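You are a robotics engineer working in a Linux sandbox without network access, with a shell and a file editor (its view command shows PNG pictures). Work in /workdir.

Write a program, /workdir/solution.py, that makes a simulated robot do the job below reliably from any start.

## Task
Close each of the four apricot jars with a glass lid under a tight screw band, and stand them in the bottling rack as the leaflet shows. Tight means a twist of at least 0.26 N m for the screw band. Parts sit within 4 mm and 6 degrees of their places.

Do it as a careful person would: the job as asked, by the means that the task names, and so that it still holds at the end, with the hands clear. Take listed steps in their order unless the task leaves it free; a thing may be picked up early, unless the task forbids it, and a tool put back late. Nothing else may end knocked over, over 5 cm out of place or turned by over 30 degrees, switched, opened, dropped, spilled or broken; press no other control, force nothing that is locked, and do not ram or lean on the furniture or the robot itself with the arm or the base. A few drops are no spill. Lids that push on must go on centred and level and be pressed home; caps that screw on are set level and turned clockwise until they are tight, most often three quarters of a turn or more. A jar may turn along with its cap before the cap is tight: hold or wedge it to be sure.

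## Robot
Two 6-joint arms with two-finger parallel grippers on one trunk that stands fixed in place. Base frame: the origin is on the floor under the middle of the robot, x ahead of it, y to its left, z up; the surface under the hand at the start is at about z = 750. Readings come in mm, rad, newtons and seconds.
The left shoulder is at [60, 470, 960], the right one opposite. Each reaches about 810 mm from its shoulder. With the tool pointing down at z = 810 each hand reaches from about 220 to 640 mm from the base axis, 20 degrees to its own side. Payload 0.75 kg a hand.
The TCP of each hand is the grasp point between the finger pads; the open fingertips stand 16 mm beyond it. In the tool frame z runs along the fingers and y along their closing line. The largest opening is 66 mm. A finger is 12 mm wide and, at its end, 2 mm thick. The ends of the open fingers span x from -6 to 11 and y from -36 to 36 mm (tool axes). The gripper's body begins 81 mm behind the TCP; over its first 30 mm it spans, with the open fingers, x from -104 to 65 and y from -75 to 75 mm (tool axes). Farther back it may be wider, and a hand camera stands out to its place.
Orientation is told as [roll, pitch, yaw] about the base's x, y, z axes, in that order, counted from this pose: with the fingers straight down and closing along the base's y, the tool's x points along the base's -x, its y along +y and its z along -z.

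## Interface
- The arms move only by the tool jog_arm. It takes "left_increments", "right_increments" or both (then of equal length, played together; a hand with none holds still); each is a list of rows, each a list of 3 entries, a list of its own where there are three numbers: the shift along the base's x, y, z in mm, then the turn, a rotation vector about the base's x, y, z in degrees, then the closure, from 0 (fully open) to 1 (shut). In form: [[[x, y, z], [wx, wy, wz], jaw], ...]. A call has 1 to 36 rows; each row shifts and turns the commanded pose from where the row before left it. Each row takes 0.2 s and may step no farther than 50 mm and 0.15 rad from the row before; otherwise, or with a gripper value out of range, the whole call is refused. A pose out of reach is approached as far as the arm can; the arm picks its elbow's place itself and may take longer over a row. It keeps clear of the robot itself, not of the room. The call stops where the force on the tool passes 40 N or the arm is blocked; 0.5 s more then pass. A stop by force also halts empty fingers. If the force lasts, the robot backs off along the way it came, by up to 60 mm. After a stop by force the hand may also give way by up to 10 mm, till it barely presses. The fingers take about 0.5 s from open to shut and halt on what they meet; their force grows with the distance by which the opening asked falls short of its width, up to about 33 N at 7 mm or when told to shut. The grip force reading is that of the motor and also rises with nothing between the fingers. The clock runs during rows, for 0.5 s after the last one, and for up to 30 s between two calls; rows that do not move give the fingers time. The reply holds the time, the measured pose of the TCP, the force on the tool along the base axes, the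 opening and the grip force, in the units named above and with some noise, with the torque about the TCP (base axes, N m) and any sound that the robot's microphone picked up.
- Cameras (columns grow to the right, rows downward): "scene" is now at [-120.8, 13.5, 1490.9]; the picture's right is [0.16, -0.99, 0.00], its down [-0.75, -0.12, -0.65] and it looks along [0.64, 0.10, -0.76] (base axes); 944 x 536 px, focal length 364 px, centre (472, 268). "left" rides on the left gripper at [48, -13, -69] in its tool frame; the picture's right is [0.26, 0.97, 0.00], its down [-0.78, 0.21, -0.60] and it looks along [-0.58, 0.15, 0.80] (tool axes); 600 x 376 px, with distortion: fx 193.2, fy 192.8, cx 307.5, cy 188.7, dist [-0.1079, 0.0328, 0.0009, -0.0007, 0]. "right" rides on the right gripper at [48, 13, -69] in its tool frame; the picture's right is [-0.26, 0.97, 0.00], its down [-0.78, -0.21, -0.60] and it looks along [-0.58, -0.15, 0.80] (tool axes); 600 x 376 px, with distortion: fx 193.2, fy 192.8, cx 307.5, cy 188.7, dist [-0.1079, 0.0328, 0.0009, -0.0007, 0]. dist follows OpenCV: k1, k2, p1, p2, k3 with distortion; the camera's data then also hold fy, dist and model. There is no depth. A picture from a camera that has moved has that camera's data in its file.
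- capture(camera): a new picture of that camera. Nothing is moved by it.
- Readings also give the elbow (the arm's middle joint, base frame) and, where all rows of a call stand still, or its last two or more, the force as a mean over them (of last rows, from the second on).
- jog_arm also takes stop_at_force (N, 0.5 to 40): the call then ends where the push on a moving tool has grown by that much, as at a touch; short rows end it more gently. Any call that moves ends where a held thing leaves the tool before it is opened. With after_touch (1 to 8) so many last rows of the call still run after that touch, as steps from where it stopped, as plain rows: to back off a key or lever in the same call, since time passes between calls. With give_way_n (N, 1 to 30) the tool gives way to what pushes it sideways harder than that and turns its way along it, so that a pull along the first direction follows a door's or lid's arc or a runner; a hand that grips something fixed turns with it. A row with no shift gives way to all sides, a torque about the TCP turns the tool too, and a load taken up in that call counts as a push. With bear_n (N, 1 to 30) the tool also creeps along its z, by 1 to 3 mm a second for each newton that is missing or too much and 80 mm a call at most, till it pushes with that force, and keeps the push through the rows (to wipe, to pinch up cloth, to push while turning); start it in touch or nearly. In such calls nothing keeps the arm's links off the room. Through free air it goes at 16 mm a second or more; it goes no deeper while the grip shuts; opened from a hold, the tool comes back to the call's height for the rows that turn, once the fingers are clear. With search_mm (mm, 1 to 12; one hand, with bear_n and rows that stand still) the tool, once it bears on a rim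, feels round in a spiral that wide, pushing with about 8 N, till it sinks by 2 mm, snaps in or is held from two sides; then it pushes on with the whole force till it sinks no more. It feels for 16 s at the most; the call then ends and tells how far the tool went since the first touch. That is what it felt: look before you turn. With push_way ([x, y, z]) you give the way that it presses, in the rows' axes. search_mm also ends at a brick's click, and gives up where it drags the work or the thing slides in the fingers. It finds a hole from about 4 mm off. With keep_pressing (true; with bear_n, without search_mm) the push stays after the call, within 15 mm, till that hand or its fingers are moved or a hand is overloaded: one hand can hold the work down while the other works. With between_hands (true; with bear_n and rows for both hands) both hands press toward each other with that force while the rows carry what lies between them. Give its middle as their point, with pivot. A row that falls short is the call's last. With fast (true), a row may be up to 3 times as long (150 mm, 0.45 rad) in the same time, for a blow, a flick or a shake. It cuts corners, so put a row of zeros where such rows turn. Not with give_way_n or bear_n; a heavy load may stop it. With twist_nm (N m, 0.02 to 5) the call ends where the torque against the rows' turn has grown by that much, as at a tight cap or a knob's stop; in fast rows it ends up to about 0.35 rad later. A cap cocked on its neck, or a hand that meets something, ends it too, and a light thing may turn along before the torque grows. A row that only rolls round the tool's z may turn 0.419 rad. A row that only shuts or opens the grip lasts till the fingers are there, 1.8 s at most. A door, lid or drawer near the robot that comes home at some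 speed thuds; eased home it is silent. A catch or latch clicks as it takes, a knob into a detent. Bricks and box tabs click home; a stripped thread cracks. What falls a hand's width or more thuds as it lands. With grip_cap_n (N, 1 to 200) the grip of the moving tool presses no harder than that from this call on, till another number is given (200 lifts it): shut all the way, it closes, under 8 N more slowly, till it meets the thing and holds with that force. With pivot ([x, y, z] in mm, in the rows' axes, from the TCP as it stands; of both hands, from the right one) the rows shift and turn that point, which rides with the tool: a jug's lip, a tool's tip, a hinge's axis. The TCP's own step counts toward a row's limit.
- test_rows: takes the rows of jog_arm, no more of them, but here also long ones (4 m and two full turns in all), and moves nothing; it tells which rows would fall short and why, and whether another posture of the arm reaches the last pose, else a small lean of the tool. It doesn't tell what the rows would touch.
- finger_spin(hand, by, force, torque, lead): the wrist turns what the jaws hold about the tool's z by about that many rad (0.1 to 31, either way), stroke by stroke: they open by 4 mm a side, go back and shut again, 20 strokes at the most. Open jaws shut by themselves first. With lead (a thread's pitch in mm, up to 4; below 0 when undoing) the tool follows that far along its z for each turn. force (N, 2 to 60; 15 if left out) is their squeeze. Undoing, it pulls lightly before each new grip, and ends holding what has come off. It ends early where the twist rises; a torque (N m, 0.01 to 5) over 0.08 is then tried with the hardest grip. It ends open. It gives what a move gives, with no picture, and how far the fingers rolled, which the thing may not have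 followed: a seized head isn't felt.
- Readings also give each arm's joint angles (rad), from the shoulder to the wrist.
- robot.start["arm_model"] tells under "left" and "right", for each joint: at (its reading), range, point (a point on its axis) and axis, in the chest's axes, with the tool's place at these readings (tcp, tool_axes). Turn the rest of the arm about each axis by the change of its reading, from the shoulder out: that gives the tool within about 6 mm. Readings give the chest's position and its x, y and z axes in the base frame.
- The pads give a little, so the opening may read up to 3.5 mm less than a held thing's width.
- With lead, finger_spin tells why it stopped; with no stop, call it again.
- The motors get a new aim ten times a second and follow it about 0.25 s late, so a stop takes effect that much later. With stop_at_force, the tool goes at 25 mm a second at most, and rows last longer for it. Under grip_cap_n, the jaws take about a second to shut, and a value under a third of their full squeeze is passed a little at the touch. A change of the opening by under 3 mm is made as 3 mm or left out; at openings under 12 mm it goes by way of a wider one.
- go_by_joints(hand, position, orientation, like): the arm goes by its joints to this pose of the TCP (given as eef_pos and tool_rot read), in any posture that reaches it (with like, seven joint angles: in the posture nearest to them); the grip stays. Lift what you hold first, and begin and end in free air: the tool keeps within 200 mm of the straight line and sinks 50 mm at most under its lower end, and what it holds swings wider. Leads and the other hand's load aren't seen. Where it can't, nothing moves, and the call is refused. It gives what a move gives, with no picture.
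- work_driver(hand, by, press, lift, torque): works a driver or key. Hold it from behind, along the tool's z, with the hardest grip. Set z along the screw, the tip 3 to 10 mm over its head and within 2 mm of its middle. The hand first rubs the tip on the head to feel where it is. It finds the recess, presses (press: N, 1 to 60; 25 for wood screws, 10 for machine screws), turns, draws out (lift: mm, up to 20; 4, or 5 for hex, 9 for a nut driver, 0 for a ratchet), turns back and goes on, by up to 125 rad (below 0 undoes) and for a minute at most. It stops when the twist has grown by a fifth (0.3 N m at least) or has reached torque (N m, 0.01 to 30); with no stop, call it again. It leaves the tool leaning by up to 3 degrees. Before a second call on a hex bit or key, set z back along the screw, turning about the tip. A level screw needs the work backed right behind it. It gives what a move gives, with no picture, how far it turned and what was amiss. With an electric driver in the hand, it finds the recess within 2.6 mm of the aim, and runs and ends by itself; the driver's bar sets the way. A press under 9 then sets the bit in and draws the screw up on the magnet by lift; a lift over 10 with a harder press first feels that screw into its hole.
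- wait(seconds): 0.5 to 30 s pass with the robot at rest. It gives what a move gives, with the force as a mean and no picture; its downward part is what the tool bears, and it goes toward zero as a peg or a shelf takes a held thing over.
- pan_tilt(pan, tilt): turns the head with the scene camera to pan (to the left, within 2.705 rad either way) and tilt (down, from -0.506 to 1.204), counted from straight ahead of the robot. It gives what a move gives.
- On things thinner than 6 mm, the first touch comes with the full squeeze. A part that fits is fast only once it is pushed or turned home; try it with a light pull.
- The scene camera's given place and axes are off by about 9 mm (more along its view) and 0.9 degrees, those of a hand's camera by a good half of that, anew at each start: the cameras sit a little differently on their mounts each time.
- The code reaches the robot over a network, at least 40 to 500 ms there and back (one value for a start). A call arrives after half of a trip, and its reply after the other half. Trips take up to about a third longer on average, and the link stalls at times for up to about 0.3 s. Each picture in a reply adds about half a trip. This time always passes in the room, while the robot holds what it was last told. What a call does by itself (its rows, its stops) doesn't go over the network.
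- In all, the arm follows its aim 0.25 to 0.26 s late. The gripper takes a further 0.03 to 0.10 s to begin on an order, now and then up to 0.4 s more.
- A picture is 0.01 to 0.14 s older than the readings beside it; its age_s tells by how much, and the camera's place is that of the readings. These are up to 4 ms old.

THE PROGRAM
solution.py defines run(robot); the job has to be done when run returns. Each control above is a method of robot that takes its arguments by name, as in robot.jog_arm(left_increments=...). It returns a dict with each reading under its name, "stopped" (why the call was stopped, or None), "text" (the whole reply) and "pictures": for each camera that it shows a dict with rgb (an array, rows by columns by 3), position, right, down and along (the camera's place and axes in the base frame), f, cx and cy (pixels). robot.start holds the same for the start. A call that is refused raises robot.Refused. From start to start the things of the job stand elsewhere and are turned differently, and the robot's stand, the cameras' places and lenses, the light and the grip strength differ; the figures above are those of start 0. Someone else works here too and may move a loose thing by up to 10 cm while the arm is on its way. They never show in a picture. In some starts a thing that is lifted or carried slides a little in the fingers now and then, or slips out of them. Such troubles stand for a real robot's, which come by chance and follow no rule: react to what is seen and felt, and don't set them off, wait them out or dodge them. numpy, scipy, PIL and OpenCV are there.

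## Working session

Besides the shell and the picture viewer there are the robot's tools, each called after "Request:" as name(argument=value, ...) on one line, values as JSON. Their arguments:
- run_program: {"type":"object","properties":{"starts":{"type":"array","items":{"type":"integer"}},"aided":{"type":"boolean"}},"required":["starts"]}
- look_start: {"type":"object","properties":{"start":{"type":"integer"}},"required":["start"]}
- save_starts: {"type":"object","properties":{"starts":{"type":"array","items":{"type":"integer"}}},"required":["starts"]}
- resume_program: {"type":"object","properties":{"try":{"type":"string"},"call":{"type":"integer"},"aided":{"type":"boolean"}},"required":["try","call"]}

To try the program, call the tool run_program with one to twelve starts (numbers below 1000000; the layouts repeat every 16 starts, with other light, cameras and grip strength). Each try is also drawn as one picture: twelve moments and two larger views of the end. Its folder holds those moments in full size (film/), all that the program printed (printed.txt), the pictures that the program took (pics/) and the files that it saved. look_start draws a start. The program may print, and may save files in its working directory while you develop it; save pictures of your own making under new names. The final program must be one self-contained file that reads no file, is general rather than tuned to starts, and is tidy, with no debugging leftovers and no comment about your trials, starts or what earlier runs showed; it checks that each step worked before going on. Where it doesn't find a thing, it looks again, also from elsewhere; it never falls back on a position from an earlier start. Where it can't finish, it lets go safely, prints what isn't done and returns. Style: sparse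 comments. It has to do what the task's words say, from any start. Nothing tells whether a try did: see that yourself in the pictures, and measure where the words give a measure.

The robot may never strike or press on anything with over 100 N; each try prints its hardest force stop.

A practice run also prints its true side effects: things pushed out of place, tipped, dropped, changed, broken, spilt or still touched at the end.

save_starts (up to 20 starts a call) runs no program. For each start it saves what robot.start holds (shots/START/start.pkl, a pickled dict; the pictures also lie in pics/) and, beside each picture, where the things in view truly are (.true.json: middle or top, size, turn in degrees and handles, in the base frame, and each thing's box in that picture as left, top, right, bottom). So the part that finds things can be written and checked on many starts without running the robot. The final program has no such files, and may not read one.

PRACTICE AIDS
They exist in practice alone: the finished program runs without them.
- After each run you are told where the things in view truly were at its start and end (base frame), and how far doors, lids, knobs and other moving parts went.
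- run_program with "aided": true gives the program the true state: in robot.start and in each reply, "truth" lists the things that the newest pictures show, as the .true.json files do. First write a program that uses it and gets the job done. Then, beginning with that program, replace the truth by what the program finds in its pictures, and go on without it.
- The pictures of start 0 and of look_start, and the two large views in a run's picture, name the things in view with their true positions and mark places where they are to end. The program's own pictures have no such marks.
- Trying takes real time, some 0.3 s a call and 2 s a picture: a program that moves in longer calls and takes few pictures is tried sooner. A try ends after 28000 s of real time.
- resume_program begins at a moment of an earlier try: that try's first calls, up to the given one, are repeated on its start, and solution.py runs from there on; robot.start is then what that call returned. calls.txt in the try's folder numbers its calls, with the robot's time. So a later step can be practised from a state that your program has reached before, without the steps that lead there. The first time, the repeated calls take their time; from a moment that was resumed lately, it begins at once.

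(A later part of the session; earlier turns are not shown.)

```bash
cd /workdir && cat src/parts.py
```

```text
TABLE, BOARD = 750.0, 762.0
STAND_FRONT, STAND_TOP = 195, 836
NEAR = 300
CONTENTS = [(25.8, -34), (25.8, 18), (20.7, 32.6)]
FILLING = [(26, -38.5), (27, -34.5), (27, 17), (21.5, 26)]
NECK = [(25, 29), (25, 41.5)]
KNOB = [(14.9, 1), (15.4, 10)]
FLANGE = [(23.8, -4), (23.7, 2.2)]
SKIRT = [(28.3, -8.3), (28.7, 8.5)]


def jar_shape(eye):
    """From the side: the filling and the bare neck. From above: the fruit's sides and the syrup in the mouth."""
    steep = (eye[2] - 42) / np.hypot(*eye[:2])
    if steep < 0.25 and np.linalg.norm(eye) < NEAR:
        body, neck, level = contour(FILLING, eye), contour(NECK, eye), circle(21.5, 32)
        level = level[level[:, 2] @ eye > 0.4 * np.hypot(*eye[:2])]
        return [("any", body[body[:, 0, 2] < 26]), ("any", level), ("faint", neck[neck[:, 0, 2] > 29])]
    body, lit = contour(CONTENTS, eye), circle(*CONTENTS[-1])
    if steep > 0.5:
        lit[lit[:, 2] @ eye > 0.12 * np.hypot(*eye[:2]), 0, 2] = 42
    return [("orange", body[body[:, 0, 2] < 24]), ("syrup", lit)]


def lid_shape(eye):
    return [("green", contour(KNOB, eye)), ("any", contour(FLANGE, eye))]


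def band_shape(eye):
    brink = circle(28.2, 9)
    brink = brink[(brink[:, 2] @ eye > 28 + 0.2 * np.linalg.norm(eye)) & (25 < eye[2] < NEAR)]
    return [("gold", contour(SKIRT, eye)), ("any", brink)] + [("any", circle(17.9, 9))] * int(eye[2] > 25)


class Kind:
    """A sort of part: its size, its looks, and its grips: heights of pads and fingertips along its axis, and a cost."""

    def __init__(self, name, radius, half, tone, profile, outline, hold, cover=None, cover_at=0):
        self.name, self.radius, self.half, self.tone, self.profile = name, radius, half, tone, profile
        self.outline, self.cover, self.cover_at = outline, cover, cover_at
        self.top = 56 if cover else half
        self.opening, self.widths, *self.grips = hold
        self.mass = 0.25 if tone == "orange" else 0.0

    def shape(self, eye):
        if not self.cover:
            return self.outline(eye)
        body, lift = contour(self.profile, eye), np.outer([1, 0, 0], UP * self.cover_at)
        cover = [(tone, line + lift) for tone, line in self.cover.outline(eye - lift[0])]
        from_above = 0.75 * np.linalg.norm(eye) < eye[2] < NEAR
        return cover if from_above else cover[:2] + [("orange", body[body[:, 0, 2] < 17])]


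BY_BODY_OR_NECK = 66, (46, 61), (11, -1, 0), (35.5, 29, 1.2)
LID = Kind("glass lid", 24.5, 10, "green", KNOB, lid_shape, (46, (28, 35.5), (7.5, 3.2, 0)))
BAND = Kind("screw band", 28.5, 9, "gold", SKIRT, band_shape, (66, (51, 59), (3, -4, 0)))
OPEN = Kind("open jar", 29, 42, "orange", CONTENTS, jar_shape, BY_BODY_OR_NECK)
LIDDED = Kind("jar with a lid", 29, 42, "orange", CONTENTS[:2], None, BY_BODY_OR_NECK, LID, 46)
BANDED = Kind("jar with a loose band", 29, 42, "orange", CONTENTS[:2], None, BY_BODY_OR_NECK[:3], BAND, 46)
CLOSED = Kind("closed jar", 29, 42, "orange", CONTENTS[:2], None, (66, (51, 61), (42, 31, 0), (11, -1, 1.2)), BAND, 40)


def swivel(a, b):
    """The least turn that takes one direction to another."""
    swing = cross(a, b)
    return turn((unit(swing) if np.abs(swing).max() > 1e-6 else LEVEL[0]) * np.arccos(np.clip(a @ b, -1, 1)))


class Part:
    def __init__(self, kind, p, axis=UP, score=0.0):
        self.kind, self.p, self.axis, self.score = kind, np.asarray(p, float), np.asarray(axis, float), score

    @property
    def R(self):
        return swivel(UP, self.axis)

    @property
    def tilt(self):
        return np.degrees(np.arccos(np.clip(self.axis[2], -1, 1)))

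    @property
    def flat(self):
        return abs(self.tilt - 90) < 0.3

    def cover(self):
        return Part(self.kind.cover, self.p + self.kind.cover_at * self.axis, self.axis)

    def pivoted(self, height, way, angle):
        """This part, turned about a line through its axis at some height."""
        axis = turn(way * angle) @ self.axis
        return Part(self.kind, self.p + height * (self.axis - axis), axis)

    def bounds(self):
        return [(self.kind.radius, -self.kind.half), (self.kind.radius, self.kind.top)]

    def carried_to(self, p, R):
        """This part, given in a frame, where that frame has this pose."""
        return Part(self.kind, p + R @ self.p, R @ self.axis)

    def hull(self, view, profile=None, grow=0):
        """The part's silhouette in a picture, as a polygon."""
        profile = profile or self.kind.profile
        rings = np.vstack([circle(r + grow, h + grow * np.sign(h - 5), 20)[:, 0] for r, h in profile])
        return cv2.convexHull(np.int32(view.pixels(rings @ self.R.T + self.p).clip(-2000, 2000) * 8))[:, 0]

    def hide(self, view, grow=3):
        profile = [(27, -40), (27, 21), (22, 35)] if self.kind is OPEN else self.bounds()
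        cv2.fillConvexPoly(view.clear, self.hull(view, profile, grow), 0, shift=3)

    def likeness(self, view):
        """How well the part's colour fills its silhouette and ends there, from 0 to 1."""
        outer = self.hull(view, grow=10)
        low = np.maximum(outer.min(0) // 8, 0)
        window = tuple(slice(a, max(a, b)) for a, b in zip(low[::-1], outer.max(0)[::-1] // 8 + 1))
        tone, clear = view.tone(self.kind.tone)[window], view.clear[window]
        zones = np.zeros(clear.shape, np.uint8)
        if not zones.size:
            return 0.0
        layers = [(outer, 1), (self.hull(view, grow=2), 0), (self.hull(view, grow=-1.5), 2)]
        if self.kind is BAND:
            layers.append((self.hull(view, [(17.9, 9)]), 0))
        if self.kind.cover:
            layers.append((self.hull(view, [(28.5, 22), (28.5, 55)]), 0))
        for polygon, zone in layers:
            cv2.fillConvexPoly(zones, polygon - 8 * low, zone, shift=3)
        inside, around = (tone[(zones == zone) & (clear > 0)] for zone in (2, 1))
        return float(inside.sum() / (len(inside) + 0.1 * (zones == 2).sum() + 1) - around.sum() / (len(around) + 1))

    def evidence(self, view):
        """How well colour and edges bear this part out, from 0 to 2."""
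        if self.kind.cover and np.linalg.norm(view.p - self.p) < NEAR:
            return 0.8 * self.cover().evidence(view) + 0.4 * max(self.likeness(view), 0.2)
        offset, weight, _, seen = match(view, self.kind.shape, self.p, self.R, 2.2)
        score = self.likeness(view) + (weight * np.exp(-0.5 * offset ** 2)).sum() / (seen.sum() + 8)
        return score * ramp(self.cover().likeness(view), 0.1, 0.4) if self.kind.cover else score

    def fitted(self, view, freedom, blur):
        """A copy that lies on the picture's edges; blur is how many mm it may be off to begin with."""
        scale = view.focal[0] / np.linalg.norm(self.p - view.p)
        reaches = np.maximum(blur * scale * np.array([1.5, 1, 0.6, 0.3, 0.1, 0]), 2.2)
        p, R = align(view, self.kind.shape, self.p, self.R, (self.p, self.R), freedom, reaches)[:2]
        part = Part(self.kind, p, R[:, 2])
        part.score = part.evidence(view)
        return part


def freedom(across, height, degrees, axis=UP):
    """The stiffness with which a part is tied to a guess. One that lies on its side is free to swivel."""
    level = unit(cross(UP, axis) + [1e-6, 0, 0])
    ways = np.array([level, cross(axis, level), axis])
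    play = np.radians([degrees, degrees if axis[2] > 0.7 else 15, 0.03]) * LEVER
    stiffness = np.diag(1 / np.array([across, across, height, 1, 1, 1]) ** 2)
    stiffness[3:, 3:] = (ways.T / play ** 2) @ ways
    return stiffness


def point_under(view, pixels, z):
    """Where the rays of pixels meet a level plane."""
    wanted = xy = (np.asarray(pixels) - view.middle) / view.focal
    for _ in range(12):
        rays = np.insert(xy, 2, 1, axis=-1) @ view.R.T
        xy = xy + 0.8 * (wanted - (view.pixels(view.p + rays) - view.middle) / view.focal)
    return view.p + rays * (z - view.p[2]) / np.minimum(rays[..., 2:], -0.01)


def plan_grid(middle, half_x, half_y, step, z):
    x, y = np.meshgrid(np.arange(-half_x, half_x + 1, step), np.arange(-half_y, half_y + 1, step), indexing="ij")
    return np.stack([x + middle[0], y + middle[1], z + 0 * x], -1)


def find_rectangle(view, image, grid, half_x, half_y, yaws):
    """The place and turn of the rectangle in which a picture stands out most from what is around it."""
    step, best = grid[1, 0, 0] - grid[0, 0, 0], (-np.inf,)
    plan = view.at(image, view.pixels(grid))
    span = step * int(np.hypot(half_x, half_y) / step + 6)
    for yaw in np.radians(yaws):
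        local = plan_grid([0, 0], span, span, step, 0) @ turn(UP * yaw)
        depth = np.minimum(half_x - np.abs(local[..., 0]), half_y - np.abs(local[..., 1]))
        kernel = np.sign(depth) * (np.abs(depth) < 20)
        kernel = kernel / np.where(kernel > 0, (kernel > 0).sum(), (kernel < 0).sum())
        merit = cv2.filter2D(plan, -1, kernel, borderType=cv2.BORDER_REPLICATE)
        if merit.max() > best[0]:
            best = merit.max(), grid.reshape(-1, 3)[merit.argmax()], turn(UP * yaw)
    return best


def settle(view, thing, across, degrees, reaches):
    """Slides a fixture on its level till it lies on the picture's edges. Gives the share of them found."""
    stiffness = np.diag(1 / np.array([across, across, 0.01, 0.01, 0.01, np.radians(degrees) * LEVER]) ** 2)
    thing.p, thing.R, hits, seen, _ = align(view, thing.shape, thing.p, thing.R, (thing.p, thing.R), stiffness, reaches)
    return hits / (seen + 20)


def board_colour(view, board):
    spots = view.pixels(plan_grid([0, 0], 135, 350, 12, 0).reshape(-1, 3) @ board.R.T + board.p)
    colours = view.at(view.raw, spots)[0][view.at(view.clear, spots)[0] > 0]
    return np.median(colours, 0) if len(colours) > 50 else view.white


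def find_board(view):
    grid = plan_grid([550, 0], 350, 750, 5, BOARD)
    light, red, yellow = cv2.split(view.raw - np.median(view.at(view.raw, view.pixels(grid[20:-20, 50:-50])), (0, 1)))
    pale = ramp(red + yellow, 0, -0.25) * ramp(light, -0.4, 0)
    _, p, R = find_rectangle(view, pale, grid, 150, 370, np.arange(-30, 31, 2))
    board = Fixture(board_shape, p, R)
    view.balance(board_colour(view, board))
    return board, sight(view, [board], 9, 1, (6, 5, 4, 3, 2.5), 4)


def find_rack(view, board):
    grid = plan_grid(board.p, 200, 420, 4, BOARD + 12)
    _, p, R = find_rectangle(view, view.tone("metal"), grid, 88, 88, np.arange(-45, 45, 5))
    tries = [Fixture(rack_shape, [p[0] + dx, p[1] + dy, BOARD], R) for dx in (-8, 0, 8) for dy in (-6, 6)]
    shares = [settle(view, rack, 10, 5, (4, 3, 3, 2.5)) for rack in tries]
    return tries[np.argmax(shares)], max(shares)


def table_span(view, board):
    """How far the table reaches to the right and left of the board's middle; the floor is orange."""
    local = plan_grid([0, 0], 250, 900, 5, TABLE - BOARD)
    plan = cv2.GaussianBlur(view.at(view.tone("orange"), view.pixels(local @ board.R.T + board.p)), (0, 0), 3)
    y = local[0, np.median(plan, 0) > 0.22, 1]
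    return max(y[y < -400], default=-900), min(y[y > 400], default=900)


def keep_to_table(view, room):
    """Hides what is beside or far behind the table, and the robot's own stand."""
    size, (right, left) = view.clear.shape[::-1], room.span
    pixels = np.dstack(np.meshgrid(*(np.arange(1.5, n, 4) for n in size)))
    x, y, _ = cv2.split((point_under(view, pixels, TABLE) - room.board.p) @ room.board.R)
    unhidden = point_under(view, pixels, STAND_TOP)[..., 0] > STAND_FRONT - 5 if view.p[0] < STAND_FRONT else True
    view.clear &= cv2.resize(np.uint8((np.abs(x) < 400) & (right + 5 < y) & (y < left - 5) & unhidden), size)


def find_cloth(view, grid):
    """Points on the surface of the big khaki heap, which is hidden from further search."""
    disc = cv2.getStructuringElement(cv2.MORPH_ELLIPSE, (23, 23))
    khaki = np.uint8(cv2.GaussianBlur(view.tone("khaki"), (0, 0), 1.5) > 0.4) & view.clear
    heap = cv2.morphologyEx(cv2.morphologyEx(khaki, cv2.MORPH_CLOSE, disc[8:15, 8:15]), cv2.MORPH_OPEN, disc)
    view.clear &= 1 - heap
    plan = view.at(heap, view.pixels(grid + UP * 10))
    depth = cv2.distanceTransform(plan, cv2.DIST_L2, 3) * (grid[1, 0, 0] - grid[0, 0, 0])
    points = grid * [1, 1, 0] + UP * (TABLE + np.minimum(20 + 1.2 * depth, 115))[..., None]
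    return points[::5, ::5][plan[::5, ::5] > 0]


def over_board(board, p):
    """How far inside the board's edge a point lies, and the way out."""
    local = (p - board.p) @ board.R
    depths = [150, 370] - np.abs(local[:2])
    nearest = depths.argmin()
    return depths[nearest], board.R[:, nearest] * np.sign(local[nearest])


def resting_poses(view, kind, pixel, room):
    """The ways in which a part that shows at this pixel may rest."""
    depth, out = over_board(room.board, point_under(view, pixel, BOARD + kind.half))
    levels = (BOARD, depth > -10), (TABLE, depth < -5)
    ways = [(UP, z + kind.half) for z, possible in levels if possible]
    if kind in (LID, BAND) and -kind.radius - 8 < depth < 10:
        ways += [(turn(cross(UP, out) * a) @ UP, TABLE + 3 + kind.half + 14 * a) for a in (0.33, 0.6)]
    if kind in (OPEN, CLOSED):
        ground = (BOARD if depth > -15 else TABLE) + kind.radius
        rests = [(0, ground), (0.3, ground + (11 if depth > 30 else 0)), (0.55, ground + 16)]
        if np.abs((point_under(view, pixel, BOARD + 55) - room.rack.p) @ room.rack.R)[:2].max() < 95:
            rests += [(rise, BOARD + 56) for rise in (0.01, 0.3, 0.7)]
            ways.append((UP, BOARD + 46))
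        ways += [(turn(UP * a) @ [np.cos(rise), 0, np.sin(rise)], z)
                 for a in np.arange(12) * np.pi / 6 for rise, z in rests]
    middle = np.mean(kind.profile, 0)[1] * (kind is not OPEN)
    return [Part(kind, point_under(view, pixel, z + middle * axis[2]) - middle * axis, axis) for axis, z in ways]


def overlaps(room, part):
    """Whether a part would reach into the board or the rack."""
    low = part.tilt < 0.5 and part.p[2] - part.kind.half < BOARD - 6
    in_rack = np.abs((part.p - room.rack.p) @ room.rack.R) < [80, 80, 45]
    return in_rack.all() or low and over_board(room.board, part.p)[0] > 9 - part.kind.radius


def best_fit(view, poses, blur, room):
    """The best of several guesses at a part's pose. Standing level is the likeliest, then lying flat."""
    def fit(part):
        if part.tilt < 0.5:
            found = part.fitted(view, freedom(15, 0.05, 0.05), blur)
            found.axis = UP
        elif part.flat:
            found = part.fitted(view, freedom(15, 0.05, 0.05, part.axis), blur)
            found.axis = unit(found.axis * [1, 1, 0])
            found.score -= 0.06
        else:
            found = part.fitted(view, freedom(15, 3, 8, part.axis), blur)
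            found.score -= 0.2 + 0.008 * abs(found.tilt - part.tilt) + 0.1 * (45 < found.tilt < 65)
        found.score -= 0.3 * overlaps(room, found)
        return found

    def promise(part):
        looks = part.likeness(view) + (0.5 * part.cover().likeness(view) if part.kind.cover else 0)
        return looks + (part.tilt < 0.5) + 0.1 * part.flat - 0.3 * overlaps(room, part)

    found = [max(map(fit, sorted(poses, key=promise)[-8:]), key=lambda part: part.score)]
    if found[0].tilt > 55:
        found.append(fit(Part(found[0].kind, found[0].p - 10 * found[0].axis, found[0].axis * [-1, -1, 1])))
    return max(found, key=lambda part: part.score)


def find_parts(view, kind, room, grid, most, least_score):
    """Finds parts of one kind over a stretch of the table, and hides them from further search."""
    step, found = grid[1, 0, 0] - grid[0, 0, 0], []
    pixels = view.pixels(grid + UP * kind.half)
    untried = np.ones(grid.shape[:2], np.float32)
    for _ in range(most + 4):
        plan = view.at(view.tone(kind.tone), pixels) * view.at(view.clear, pixels)
        width = kind.profile[0][0] / step
        blob, around = (cv2.GaussianBlur(plan, (0, 0), size * width) for size in (0.8, 2))
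        merit = (blob - 0.8 * around) * untried
        spot = np.unravel_index(merit.argmax(), merit.shape)
        if merit[spot] < 0.06 or len(found) >= most:
            break
        cv2.circle(untried, spot[::-1], int(25 / step), 0, -1)
        part = best_fit(view, resting_poses(view, kind, pixels[spot], room), 8, room)
        if part.score > least_score:
            found.append(part)
            part.hide(view, 1)
    return found
```

```bash
cd /workdir && cat src/plan.py
```

```text
FINGER_BALLS = [(13.5, 1, 3.5, 2.5), (8, 2, 3.5, 3.5), (0, 4, 3.5, 5), (-11, 7, 4, 7), (-26, 11, 5, 11),
                (-45, 17, 6, 17), (-68, 14, 6, 20)]
BODY_BALLS = [(x, y, -96, 22) for x in (-18, 18) for y in (-58, -28, 0, 28, 58)] + [
    (50, -10, -82, 21), (50, 10, -82, 21), (52, 0, -105, 20), (-80, 0, -113, 32), (0, 0, -140, 44), (0, 0, -195, 44)]
FALLEN_GRIPS = [(11, -1, 0), (-8, -20, 0.8)]
WRIST, REACH = 199.7, 596
STATION = np.array([320, 0, TABLE + 42])


def hand_balls(opening, held=None):
    """Balls (x, y, z, radius) in the tool's frame that enclose a hand and what it holds."""
    balls = BODY_BALLS + [(a * x, b * (opening / 2 + y), z, r)
                          for z, y, x, r in FINGER_BALLS for a in (-1, 1) for b in (-1, 1)]
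    if held:
        (radius, low), (_, high) = held.bounds()
        rings = np.vstack([circle(radius, h, 10)[:, 0] for h in np.linspace(low, high, 3)])
        balls = balls + [(*point, 1) for point in rings @ held.R.T + held.p]
    return np.array(balls, float)


def box_gap(points, middle, R, half):
    beyond = np.abs((points - middle) @ R) - half
    return np.linalg.norm(np.maximum(beyond, 0), axis=-1) + np.minimum(beyond.max(-1), 0)


class Room:
    """What the hands have to keep clear of."""

    def __init__(self, board, rack):
        self.board, self.rack = board, rack
        self.parts, self.cloth, self.span = [], np.zeros((0, 3)), (-900, 900)
        self.whim = 0.0

    def ground_gap(self, points):
        board = box_gap(points, self.board.p - 6 * UP, self.board.R, [150, 370, 6])
        own_stand = box_gap(points, 0 * UP, LEVEL, [STAND_FRONT, 600, STAND_TOP])
        return np.minimum(np.minimum(board, own_stand), points[..., 2] - TABLE)

    def thing_gap(self, points, radii, spare):
        gap = np.minimum(box_gap(points, self.rack.p, self.rack.R, [84, 84, 33]),
                         box_gap(points, self.rack.p, self.rack.R, [40, 96, 45]))
        behind_board = (points - self.board.p) @ self.board.R @ [0.9, 0, -0.42] - 170
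        gap = np.minimum(gap, np.maximum(-behind_board, TABLE + 60 - points[..., 2]))
        low, high = points.reshape(-1, 3).min(0) - 110, points.reshape(-1, 3).max(0) + 110
        for part in self.parts:
            if part not in spare and (low < part.p).all() and (part.p < high).all():
                offset = points - part.p
                along = offset @ part.axis
                across = np.sqrt(np.maximum((offset ** 2).sum(-1) - along ** 2, 0)) - part.kind.radius
                along = np.maximum(along - part.kind.top, -along - part.kind.half)
                outside = np.hypot(np.maximum(across, 0), np.maximum(along, 0))
                gap = np.minimum(gap, outside + np.minimum(np.maximum(across, along), 0))
        if not len(self.cloth):
            return gap - radii
        soft = cKDTree(self.cloth).query(points, distance_upper_bound=90)[0] - 8 - radii
        return np.minimum(gap - radii, np.maximum(soft, 4 + 0.1 * soft))

    def gaps(self, p, R, balls, spare=()):
        """For poses of a hand: its distances from the ground and from things."""
        points = p[:, None] + balls[:, :3] @ R.transpose(0, 2, 1)
        return (self.ground_gap(points) - balls[:, 3]).min(1), self.thing_gap(points, balls[:, 3], spare).min(1)

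    def clearance(self, arm, p, R):
        return np.min(self.gaps(p[None], R[None], hand_balls(arm.width, arm.held)))

    def cup(self, i):
        return self.rack.p + self.rack.R @ [*CUPS[i], 46]

    def level_at(self, p):
        return BOARD if over_board(self.board, p)[0] > 0 else TABLE


class Pose:
    """A planned pose of a tool, and the way by which it is approached and left."""

    def __init__(self, arm, p, R, way, depth, cost):
        self.arm, self.p, self.R, self.way, self.depth, self.cost = arm, p, R, way, depth, cost


def ways_out(R):
    """Directions between straight up and straight back in which the fingers slide off what they straddle."""
    way = UP - R[:, :, 2]
    return unit(way - R[:, :, 1] * (way * R[:, :, 1]).sum(1, keepdims=True))


def wrist_bend(*postures):
    """How far the wrist stays from straight, where the arm can't follow a line."""
    bends = np.array(postures)[:, 4]
    return max(bends.min(), -bends.max())


def best_pose(room, arm, p, R, way, cost, opening, spare, depth=8, reach=REACH):
    """The best of many tool poses that is clear and within reach, or None. The fingers straddle a part by depth."""
    away, back = p - arm.chain.shoulder, depth + 42
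    ahead, radial = unit((R[:, :, 2] - R[:, :, 0]) * [1, 1, 0]), unit(away * [1, 1, 0])
    stretch = np.maximum(*(np.linalg.norm(away + s * way - WRIST * R[:, :, 2], axis=1) for s in (0, back)))
    cost = (cost + 0.3 * (1 - (ahead * radial).sum(1)) + 1.5 * np.abs(cross(radial, R[:, :, 2])[:, 2])
            + ramp(stretch, 570, REACH) * 0.4 + room.whim * CHANCE.random(len(p)))
    kept = np.flatnonzero((stretch < reach) & (R[:, 2, 2] < 0.05) & (cost < 9))
    if not len(kept):
        return None
    p, R, way, cost, balls = p[kept], R[kept], way[kept], cost[kept], hand_balls(opening)
    ground, things = np.min([room.gaps(p + s * way, R, balls, spare) for s in (0, back / 2, back)], 0)
    cost = cost + 2.5 * ramp(things, 22, 2) ** 2 + 2 * ramp(things, 4, 2)
    best = None
    for i in np.argsort(cost):
        if best and best.cost <= cost[i]:
            break
        q = arm.posture(p[i], R[i]) if ground[i] > 1 and things[i] > 2 else None
        if q is not None:
            out, found = arm.solve(p[i] + back * way[i], R[i], q)
            travel = np.minimum(q - arm.chain.low, arm.chain.high - q).min()
            if found and np.abs(out - q).max() < 0.7 and travel > 0.04 and wrist_bend(q, out) > 0.17:
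                awkward = 3 * ramp(travel, 0.1, 0.04) + ramp(wrist_bend(q, out), 0.35, 0.17)
                best = cheapest([best, Pose(arm, p[i], R[i], way[i], depth, cost[i] + awkward)])
    return best


def grip_poses(part, pads, tips, spin, pitch):
    """Tool poses that take a part, the fingers closing square to its axis and leaning from it by pitch."""
    R = part.R @ Rotation.from_euler("ZY", np.c_[spin, -pitch]).as_matrix() @ TOOL_DOWN
    beyond = np.clip(16 - (pads - tips - 6 * np.abs(np.sin(pitch))) / np.cos(pitch), 2, 14)
    forward = 2.5 * np.cos(pitch) + 4 * np.sin(pitch) * ramp(beyond, 8, 14)
    return part.p + pads * part.axis - beyond[:, None] * R[:, :, 2] + forward[:, None] * cross(R[:, :, 1], part.axis), R


def in_frame(part, p, R):
    return part.carried_to(-p @ R, R.T)


def plan_placing(room, arm, held, place, spare, axis=UP, reach=REACH):
    """The best tool pose at which a part, given in the tool's frame, has this place and axis, or None."""
    spins = Rotation.from_euler("Z", np.arange(0, 360, 6)[:, None], degrees=True).as_matrix()
    R = swivel(UP, axis) @ spins @ held.R.T
    cost = (1 - axis[2]) * 3 * (1 + R[:, 2, 2])
    return best_pose(room, arm, place - R @ held.p, R, np.tile(UP, (len(R), 1)), cost, held.kind.opening, spare, 8, reach)


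def plan_grasp(room, arms, part, place, spare, axis=UP):
    """The best grasp after which a part can be set down at a place with this axis, or None."""
    kind, best, lying = part.kind, None, part.tilt > 55
    pitches = np.radians(np.arange(-88, 89, 8) if lying else np.arange(-40, 73, 8))
    spin, which = (a.ravel() for a in np.meshgrid(np.radians(np.arange(0, 360, 10)), np.arange(len(pitches))))
    under = [other for other in spare if np.linalg.norm((other.p - part.p)[:2]) < 30]
    for (pads, tips, penalty), arm in itertools.product(FALLEN_GRIPS if lying else kind.grips, arms):
        if np.linalg.norm(part.p - arm.chain.shoulder) > REACH + WRIST + 20 or best and best.cost < penalty:
            continue
        costs = penalty + (0.4 * pitches ** 2 + 0.2 * np.abs(pitches)) * axis[2]
        for i, (p, R) in enumerate(zip(*grip_poses(part, pads, tips, 0 * pitches, pitches))):
            placing = plan_placing(room, arm, in_frame(part, p, R), place, [part, *spare], axis, REACH - 12)
            costs[i] += placing.cost if placing else np.inf
        p, R = grip_poses(part, pads, tips, spin, pitches[which])
        lean = np.arccos(np.clip(-R[:, 2, 2], -1, 1))
        cost = costs[which] + lean ** 2 + 0.4 * lean
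        depth = kind.radius + 14 if lying else kind.top - tips
        best = cheapest([best, best_pose(room, arm, p, R, ways_out(R), cost, kind.opening, [part, *under], depth)])
    return best


def cheapest(plans):
    return min(filter(None, plans), key=lambda plan: plan.cost, default=None)


def plan_screwing(room, arms, jar, spare):
    """A pose in which one hand holds a jar from the side while the other turns its band from above, or None."""
    R = Rotation.from_euler("ZY", [(yaw, -77) for yaw in range(0, 360, 6)], degrees=True).as_matrix() @ TOOL_DOWN
    return cheapest(best_pose(room, holder, jar + 11 * UP - 5 * R[:, :, 2], R, -R[:, :, 2], 0, 66, spare)
                    for holder, turner in (arms, arms[::-1])
                    if np.linalg.norm(jar + (52 + WRIST) * UP - turner.chain.shoulder) < REACH - 25)


def free_places(room, kind, near, spare):
    """Level places with room around them for a part, the best first, each with a cost."""
    places = []
    for p in plan_grid([360, 0], 80, 400, 20, 0).reshape(-1, 3):
        p[2] = room.level_at(p) + kind.half
        free = room.thing_gap(np.array([p - (kind.half - 12) * UP]), 0, spare)[0]
        if abs(over_board(room.board, p)[0]) > 40 and free > 45:
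            places.append((np.hypot(p[0] - near[0], (p[1] - near[1]) / 2) / 80 + 2 * ramp(free, 90, 45), p))
    return sorted(places, key=lambda place: place[0])


def choose_station(room, arms, spare):
    """A place for a jar where both hands can work on it, or None."""
    best = np.inf, None
    for cost, p in free_places(room, OPEN, STATION, spare):
        hold = plan_screwing(room, arms, p, spare) if cost < best[0] and abs(p[1]) < 130 else None
        if hold and cost + hold.cost < best[0]:
            best = cost + hold.cost, p
    return best[1]


def choose_bed(room, arms, jar):
    """A pose in which to lay a fallen jar so that a hand can then stand it up, or None."""
    for near in ([340, 130 * np.sign(jar.p[1])], [340, -130 * np.sign(jar.p[1])], [420, 250 * np.sign(jar.p[1])]):
        for _, place in free_places(room, jar.kind, near, [jar])[:1]:
            beds = [Part(jar.kind, place - (jar.kind.half - jar.kind.radius) * UP, turn(UP * angle)[0])
                    for angle in np.arange(8) * np.pi / 4]
            for bed in sorted(beds, key=lambda bed: bed.axis @ unit(bed.p - nearest(arms, bed).chain.shoulder))[:5]:
                if plan_grasp(room, arms, jar, bed.p, [], bed.axis) and plan_grasp(room, arms, bed, place, [jar]):
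                    return bed
    return None


def nearest(arms, part):
    return min(arms, key=lambda arm: np.linalg.norm(part.p - arm.chain.shoulder))


def choose_rest(room, arm, held):
    """A place out of the way where a hand can set down what it holds."""
    places = free_places(room, held.kind, [340, 200 * arm.sign], [])[:25]
    return next((p for _, p in places if plan_placing(room, arm, held, p, [])), None)


def most_urgent(room, arms, kind, place, spare):
    """The part of a kind to fetch next: one that is easy now and would be hard behind a full rack."""
    later = Room(room.board, room.rack)
    later.cloth, later.parts = room.cloth, [Part(CLOSED, room.cup(i)) for i in range(4)]
    choices = []
    for part in room.parts:
        now = part.kind is kind and plan_grasp(room, arms, part, place, spare)
        if now:
            then = plan_grasp(later, arms, part, place, spare)
            choices.append((1.1 * now.cost - (then.cost if then else 9) + 2 * ramp(part.score, 1.0, 0.6), part))
    return min(choices, key=lambda choice: choice[0], default=(0, None))[1]


def joint_path(route):
    return np.vstack([np.linspace(a, b, int(np.abs(b - a).max() / 0.04) + 3) for a, b in zip(route, route[1:])])


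def detours(room, arm, goal):
    """Ways to bend a route, as a cost and a change of its midway posture. A load goes round things rather than over."""
    middle = (arm.q + goal) / 2
    p, R = arm.pose(middle)
    sideways, bends = unit(cross(arm.pose(goal)[0] - arm.p, UP)), []
    for aside in (0, 45, -45, 90, -90, 140, -140, 190, -190) if arm.held and arm.held.kind is not CLOSED else ():
        q, found = arm.solve(p + aside * sideways, R, middle) if aside else (middle, True)
        if not aside or found and np.abs(q - middle).max() < 0.9 and arm.strain(q) < 9.7:
            track = np.array([arm.held.carried_to(*arm.pose(x)).p for x in joint_path([arm.q, q, goal])]) * [1, 1, 0]
            exposed = sum(room.thing_gap(track + z * UP, 25, ()) < 5 for z in (BOARD, BOARD + 55))
            exposed += 2 * (track[:, 0] < 270)
            lengths = np.linalg.norm(np.diff(track, axis=0), axis=1)
            bends.append((lengths @ (0.5 + 1.5 * exposed[1:]) + 20 * bool(aside), q - middle))
    bends = bends[:1] + sorted(bends[1:], key=lambda bend: bend[0])[:2] or [(0, 0 * middle)]
    return [(cost + 500 * arch, bend - [0, arch, 0, 0, 0, 0]) for cost, bend in bends for arch in (0, 0.15, 0.35)]


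def plan_travel(room, arm, p, R):
    """A clear way to a pose, or None: how far to rise, joint waypoints across, and how far to come down."""
    balls, goal = hand_balls(arm.width, arm.held), arm.posture(p, R)
    if goal is None:
        return None
    other_balls = np.array(BODY_BALLS, float)
    in_the_way = arm.partner.p + other_balls[:, :3] @ arm.partner.R.T

    def shortfall(route):
        places, axes = map(np.array, zip(*map(arm.pose, joint_path(route))))
        points = places[:, None] + balls[:, :3] @ axes.transpose(0, 2, 1)
        apart = np.linalg.norm(points[:, :, None] - in_the_way, axis=-1) - balls[:, 3:] - other_balls[:, 3]
        gaps = np.minimum(np.minimum(*room.gaps(places, axes, balls)), apart.min((1, 2)))
        wanted = np.minimum(*(gaps[end] + 0.25 * np.linalg.norm(places - places[end], axis=1) for end in (0, -1)))
        if gaps.min() < min(gaps[0], gaps[-1], 4) - 1.5:
            return np.inf
        return (np.minimum(wanted, 30) - gaps).max() + np.maximum(12 - gaps[[0, -1]], 0).sum() / 2

    def above(q, p, R):
        raised = [(lift, *arm.solve(p + lift * UP, R, q)) for lift in (35, 70, 110, 160)]
        return [(0, q)] + [(lift, high) for lift, high, found in raised if found and wrist_bend(q, high) > 0.1]

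    def stall(high):
        """Near full stretch the shoulder has to rise for the hand to come down, which it can't under a jar."""
        laden = bool(arm.held and arm.held.kind.mass)
        return 12000 * laden * ramp(arm.strain(goal), 9.7, 10.1) * max(high[1] - goal[1] - 0.045, 0)

    best = np.inf, None
    ways = itertools.product(above(arm.q, arm.p, arm.R), above(goal, p, R), detours(room, arm, goal))
    choices = [(rise + fall + cost + stall(last), rise, fall,
                [first, *[(first + last) / 2 + bend] * int(bend.any()), last])
               for (rise, first), (fall, last), (cost, bend) in ways]
    for effort, rise, fall, route in sorted(choices, key=lambda choice: choice[0]):
        if effort >= best[0]:
            break
        short = shortfall(route)
        if short < 16 and effort + 40 * max(short - 2, 0) < best[0]:
            best = effort + 40 * max(short - 2, 0), (rise, route[1:], fall)
    return best[1]
```

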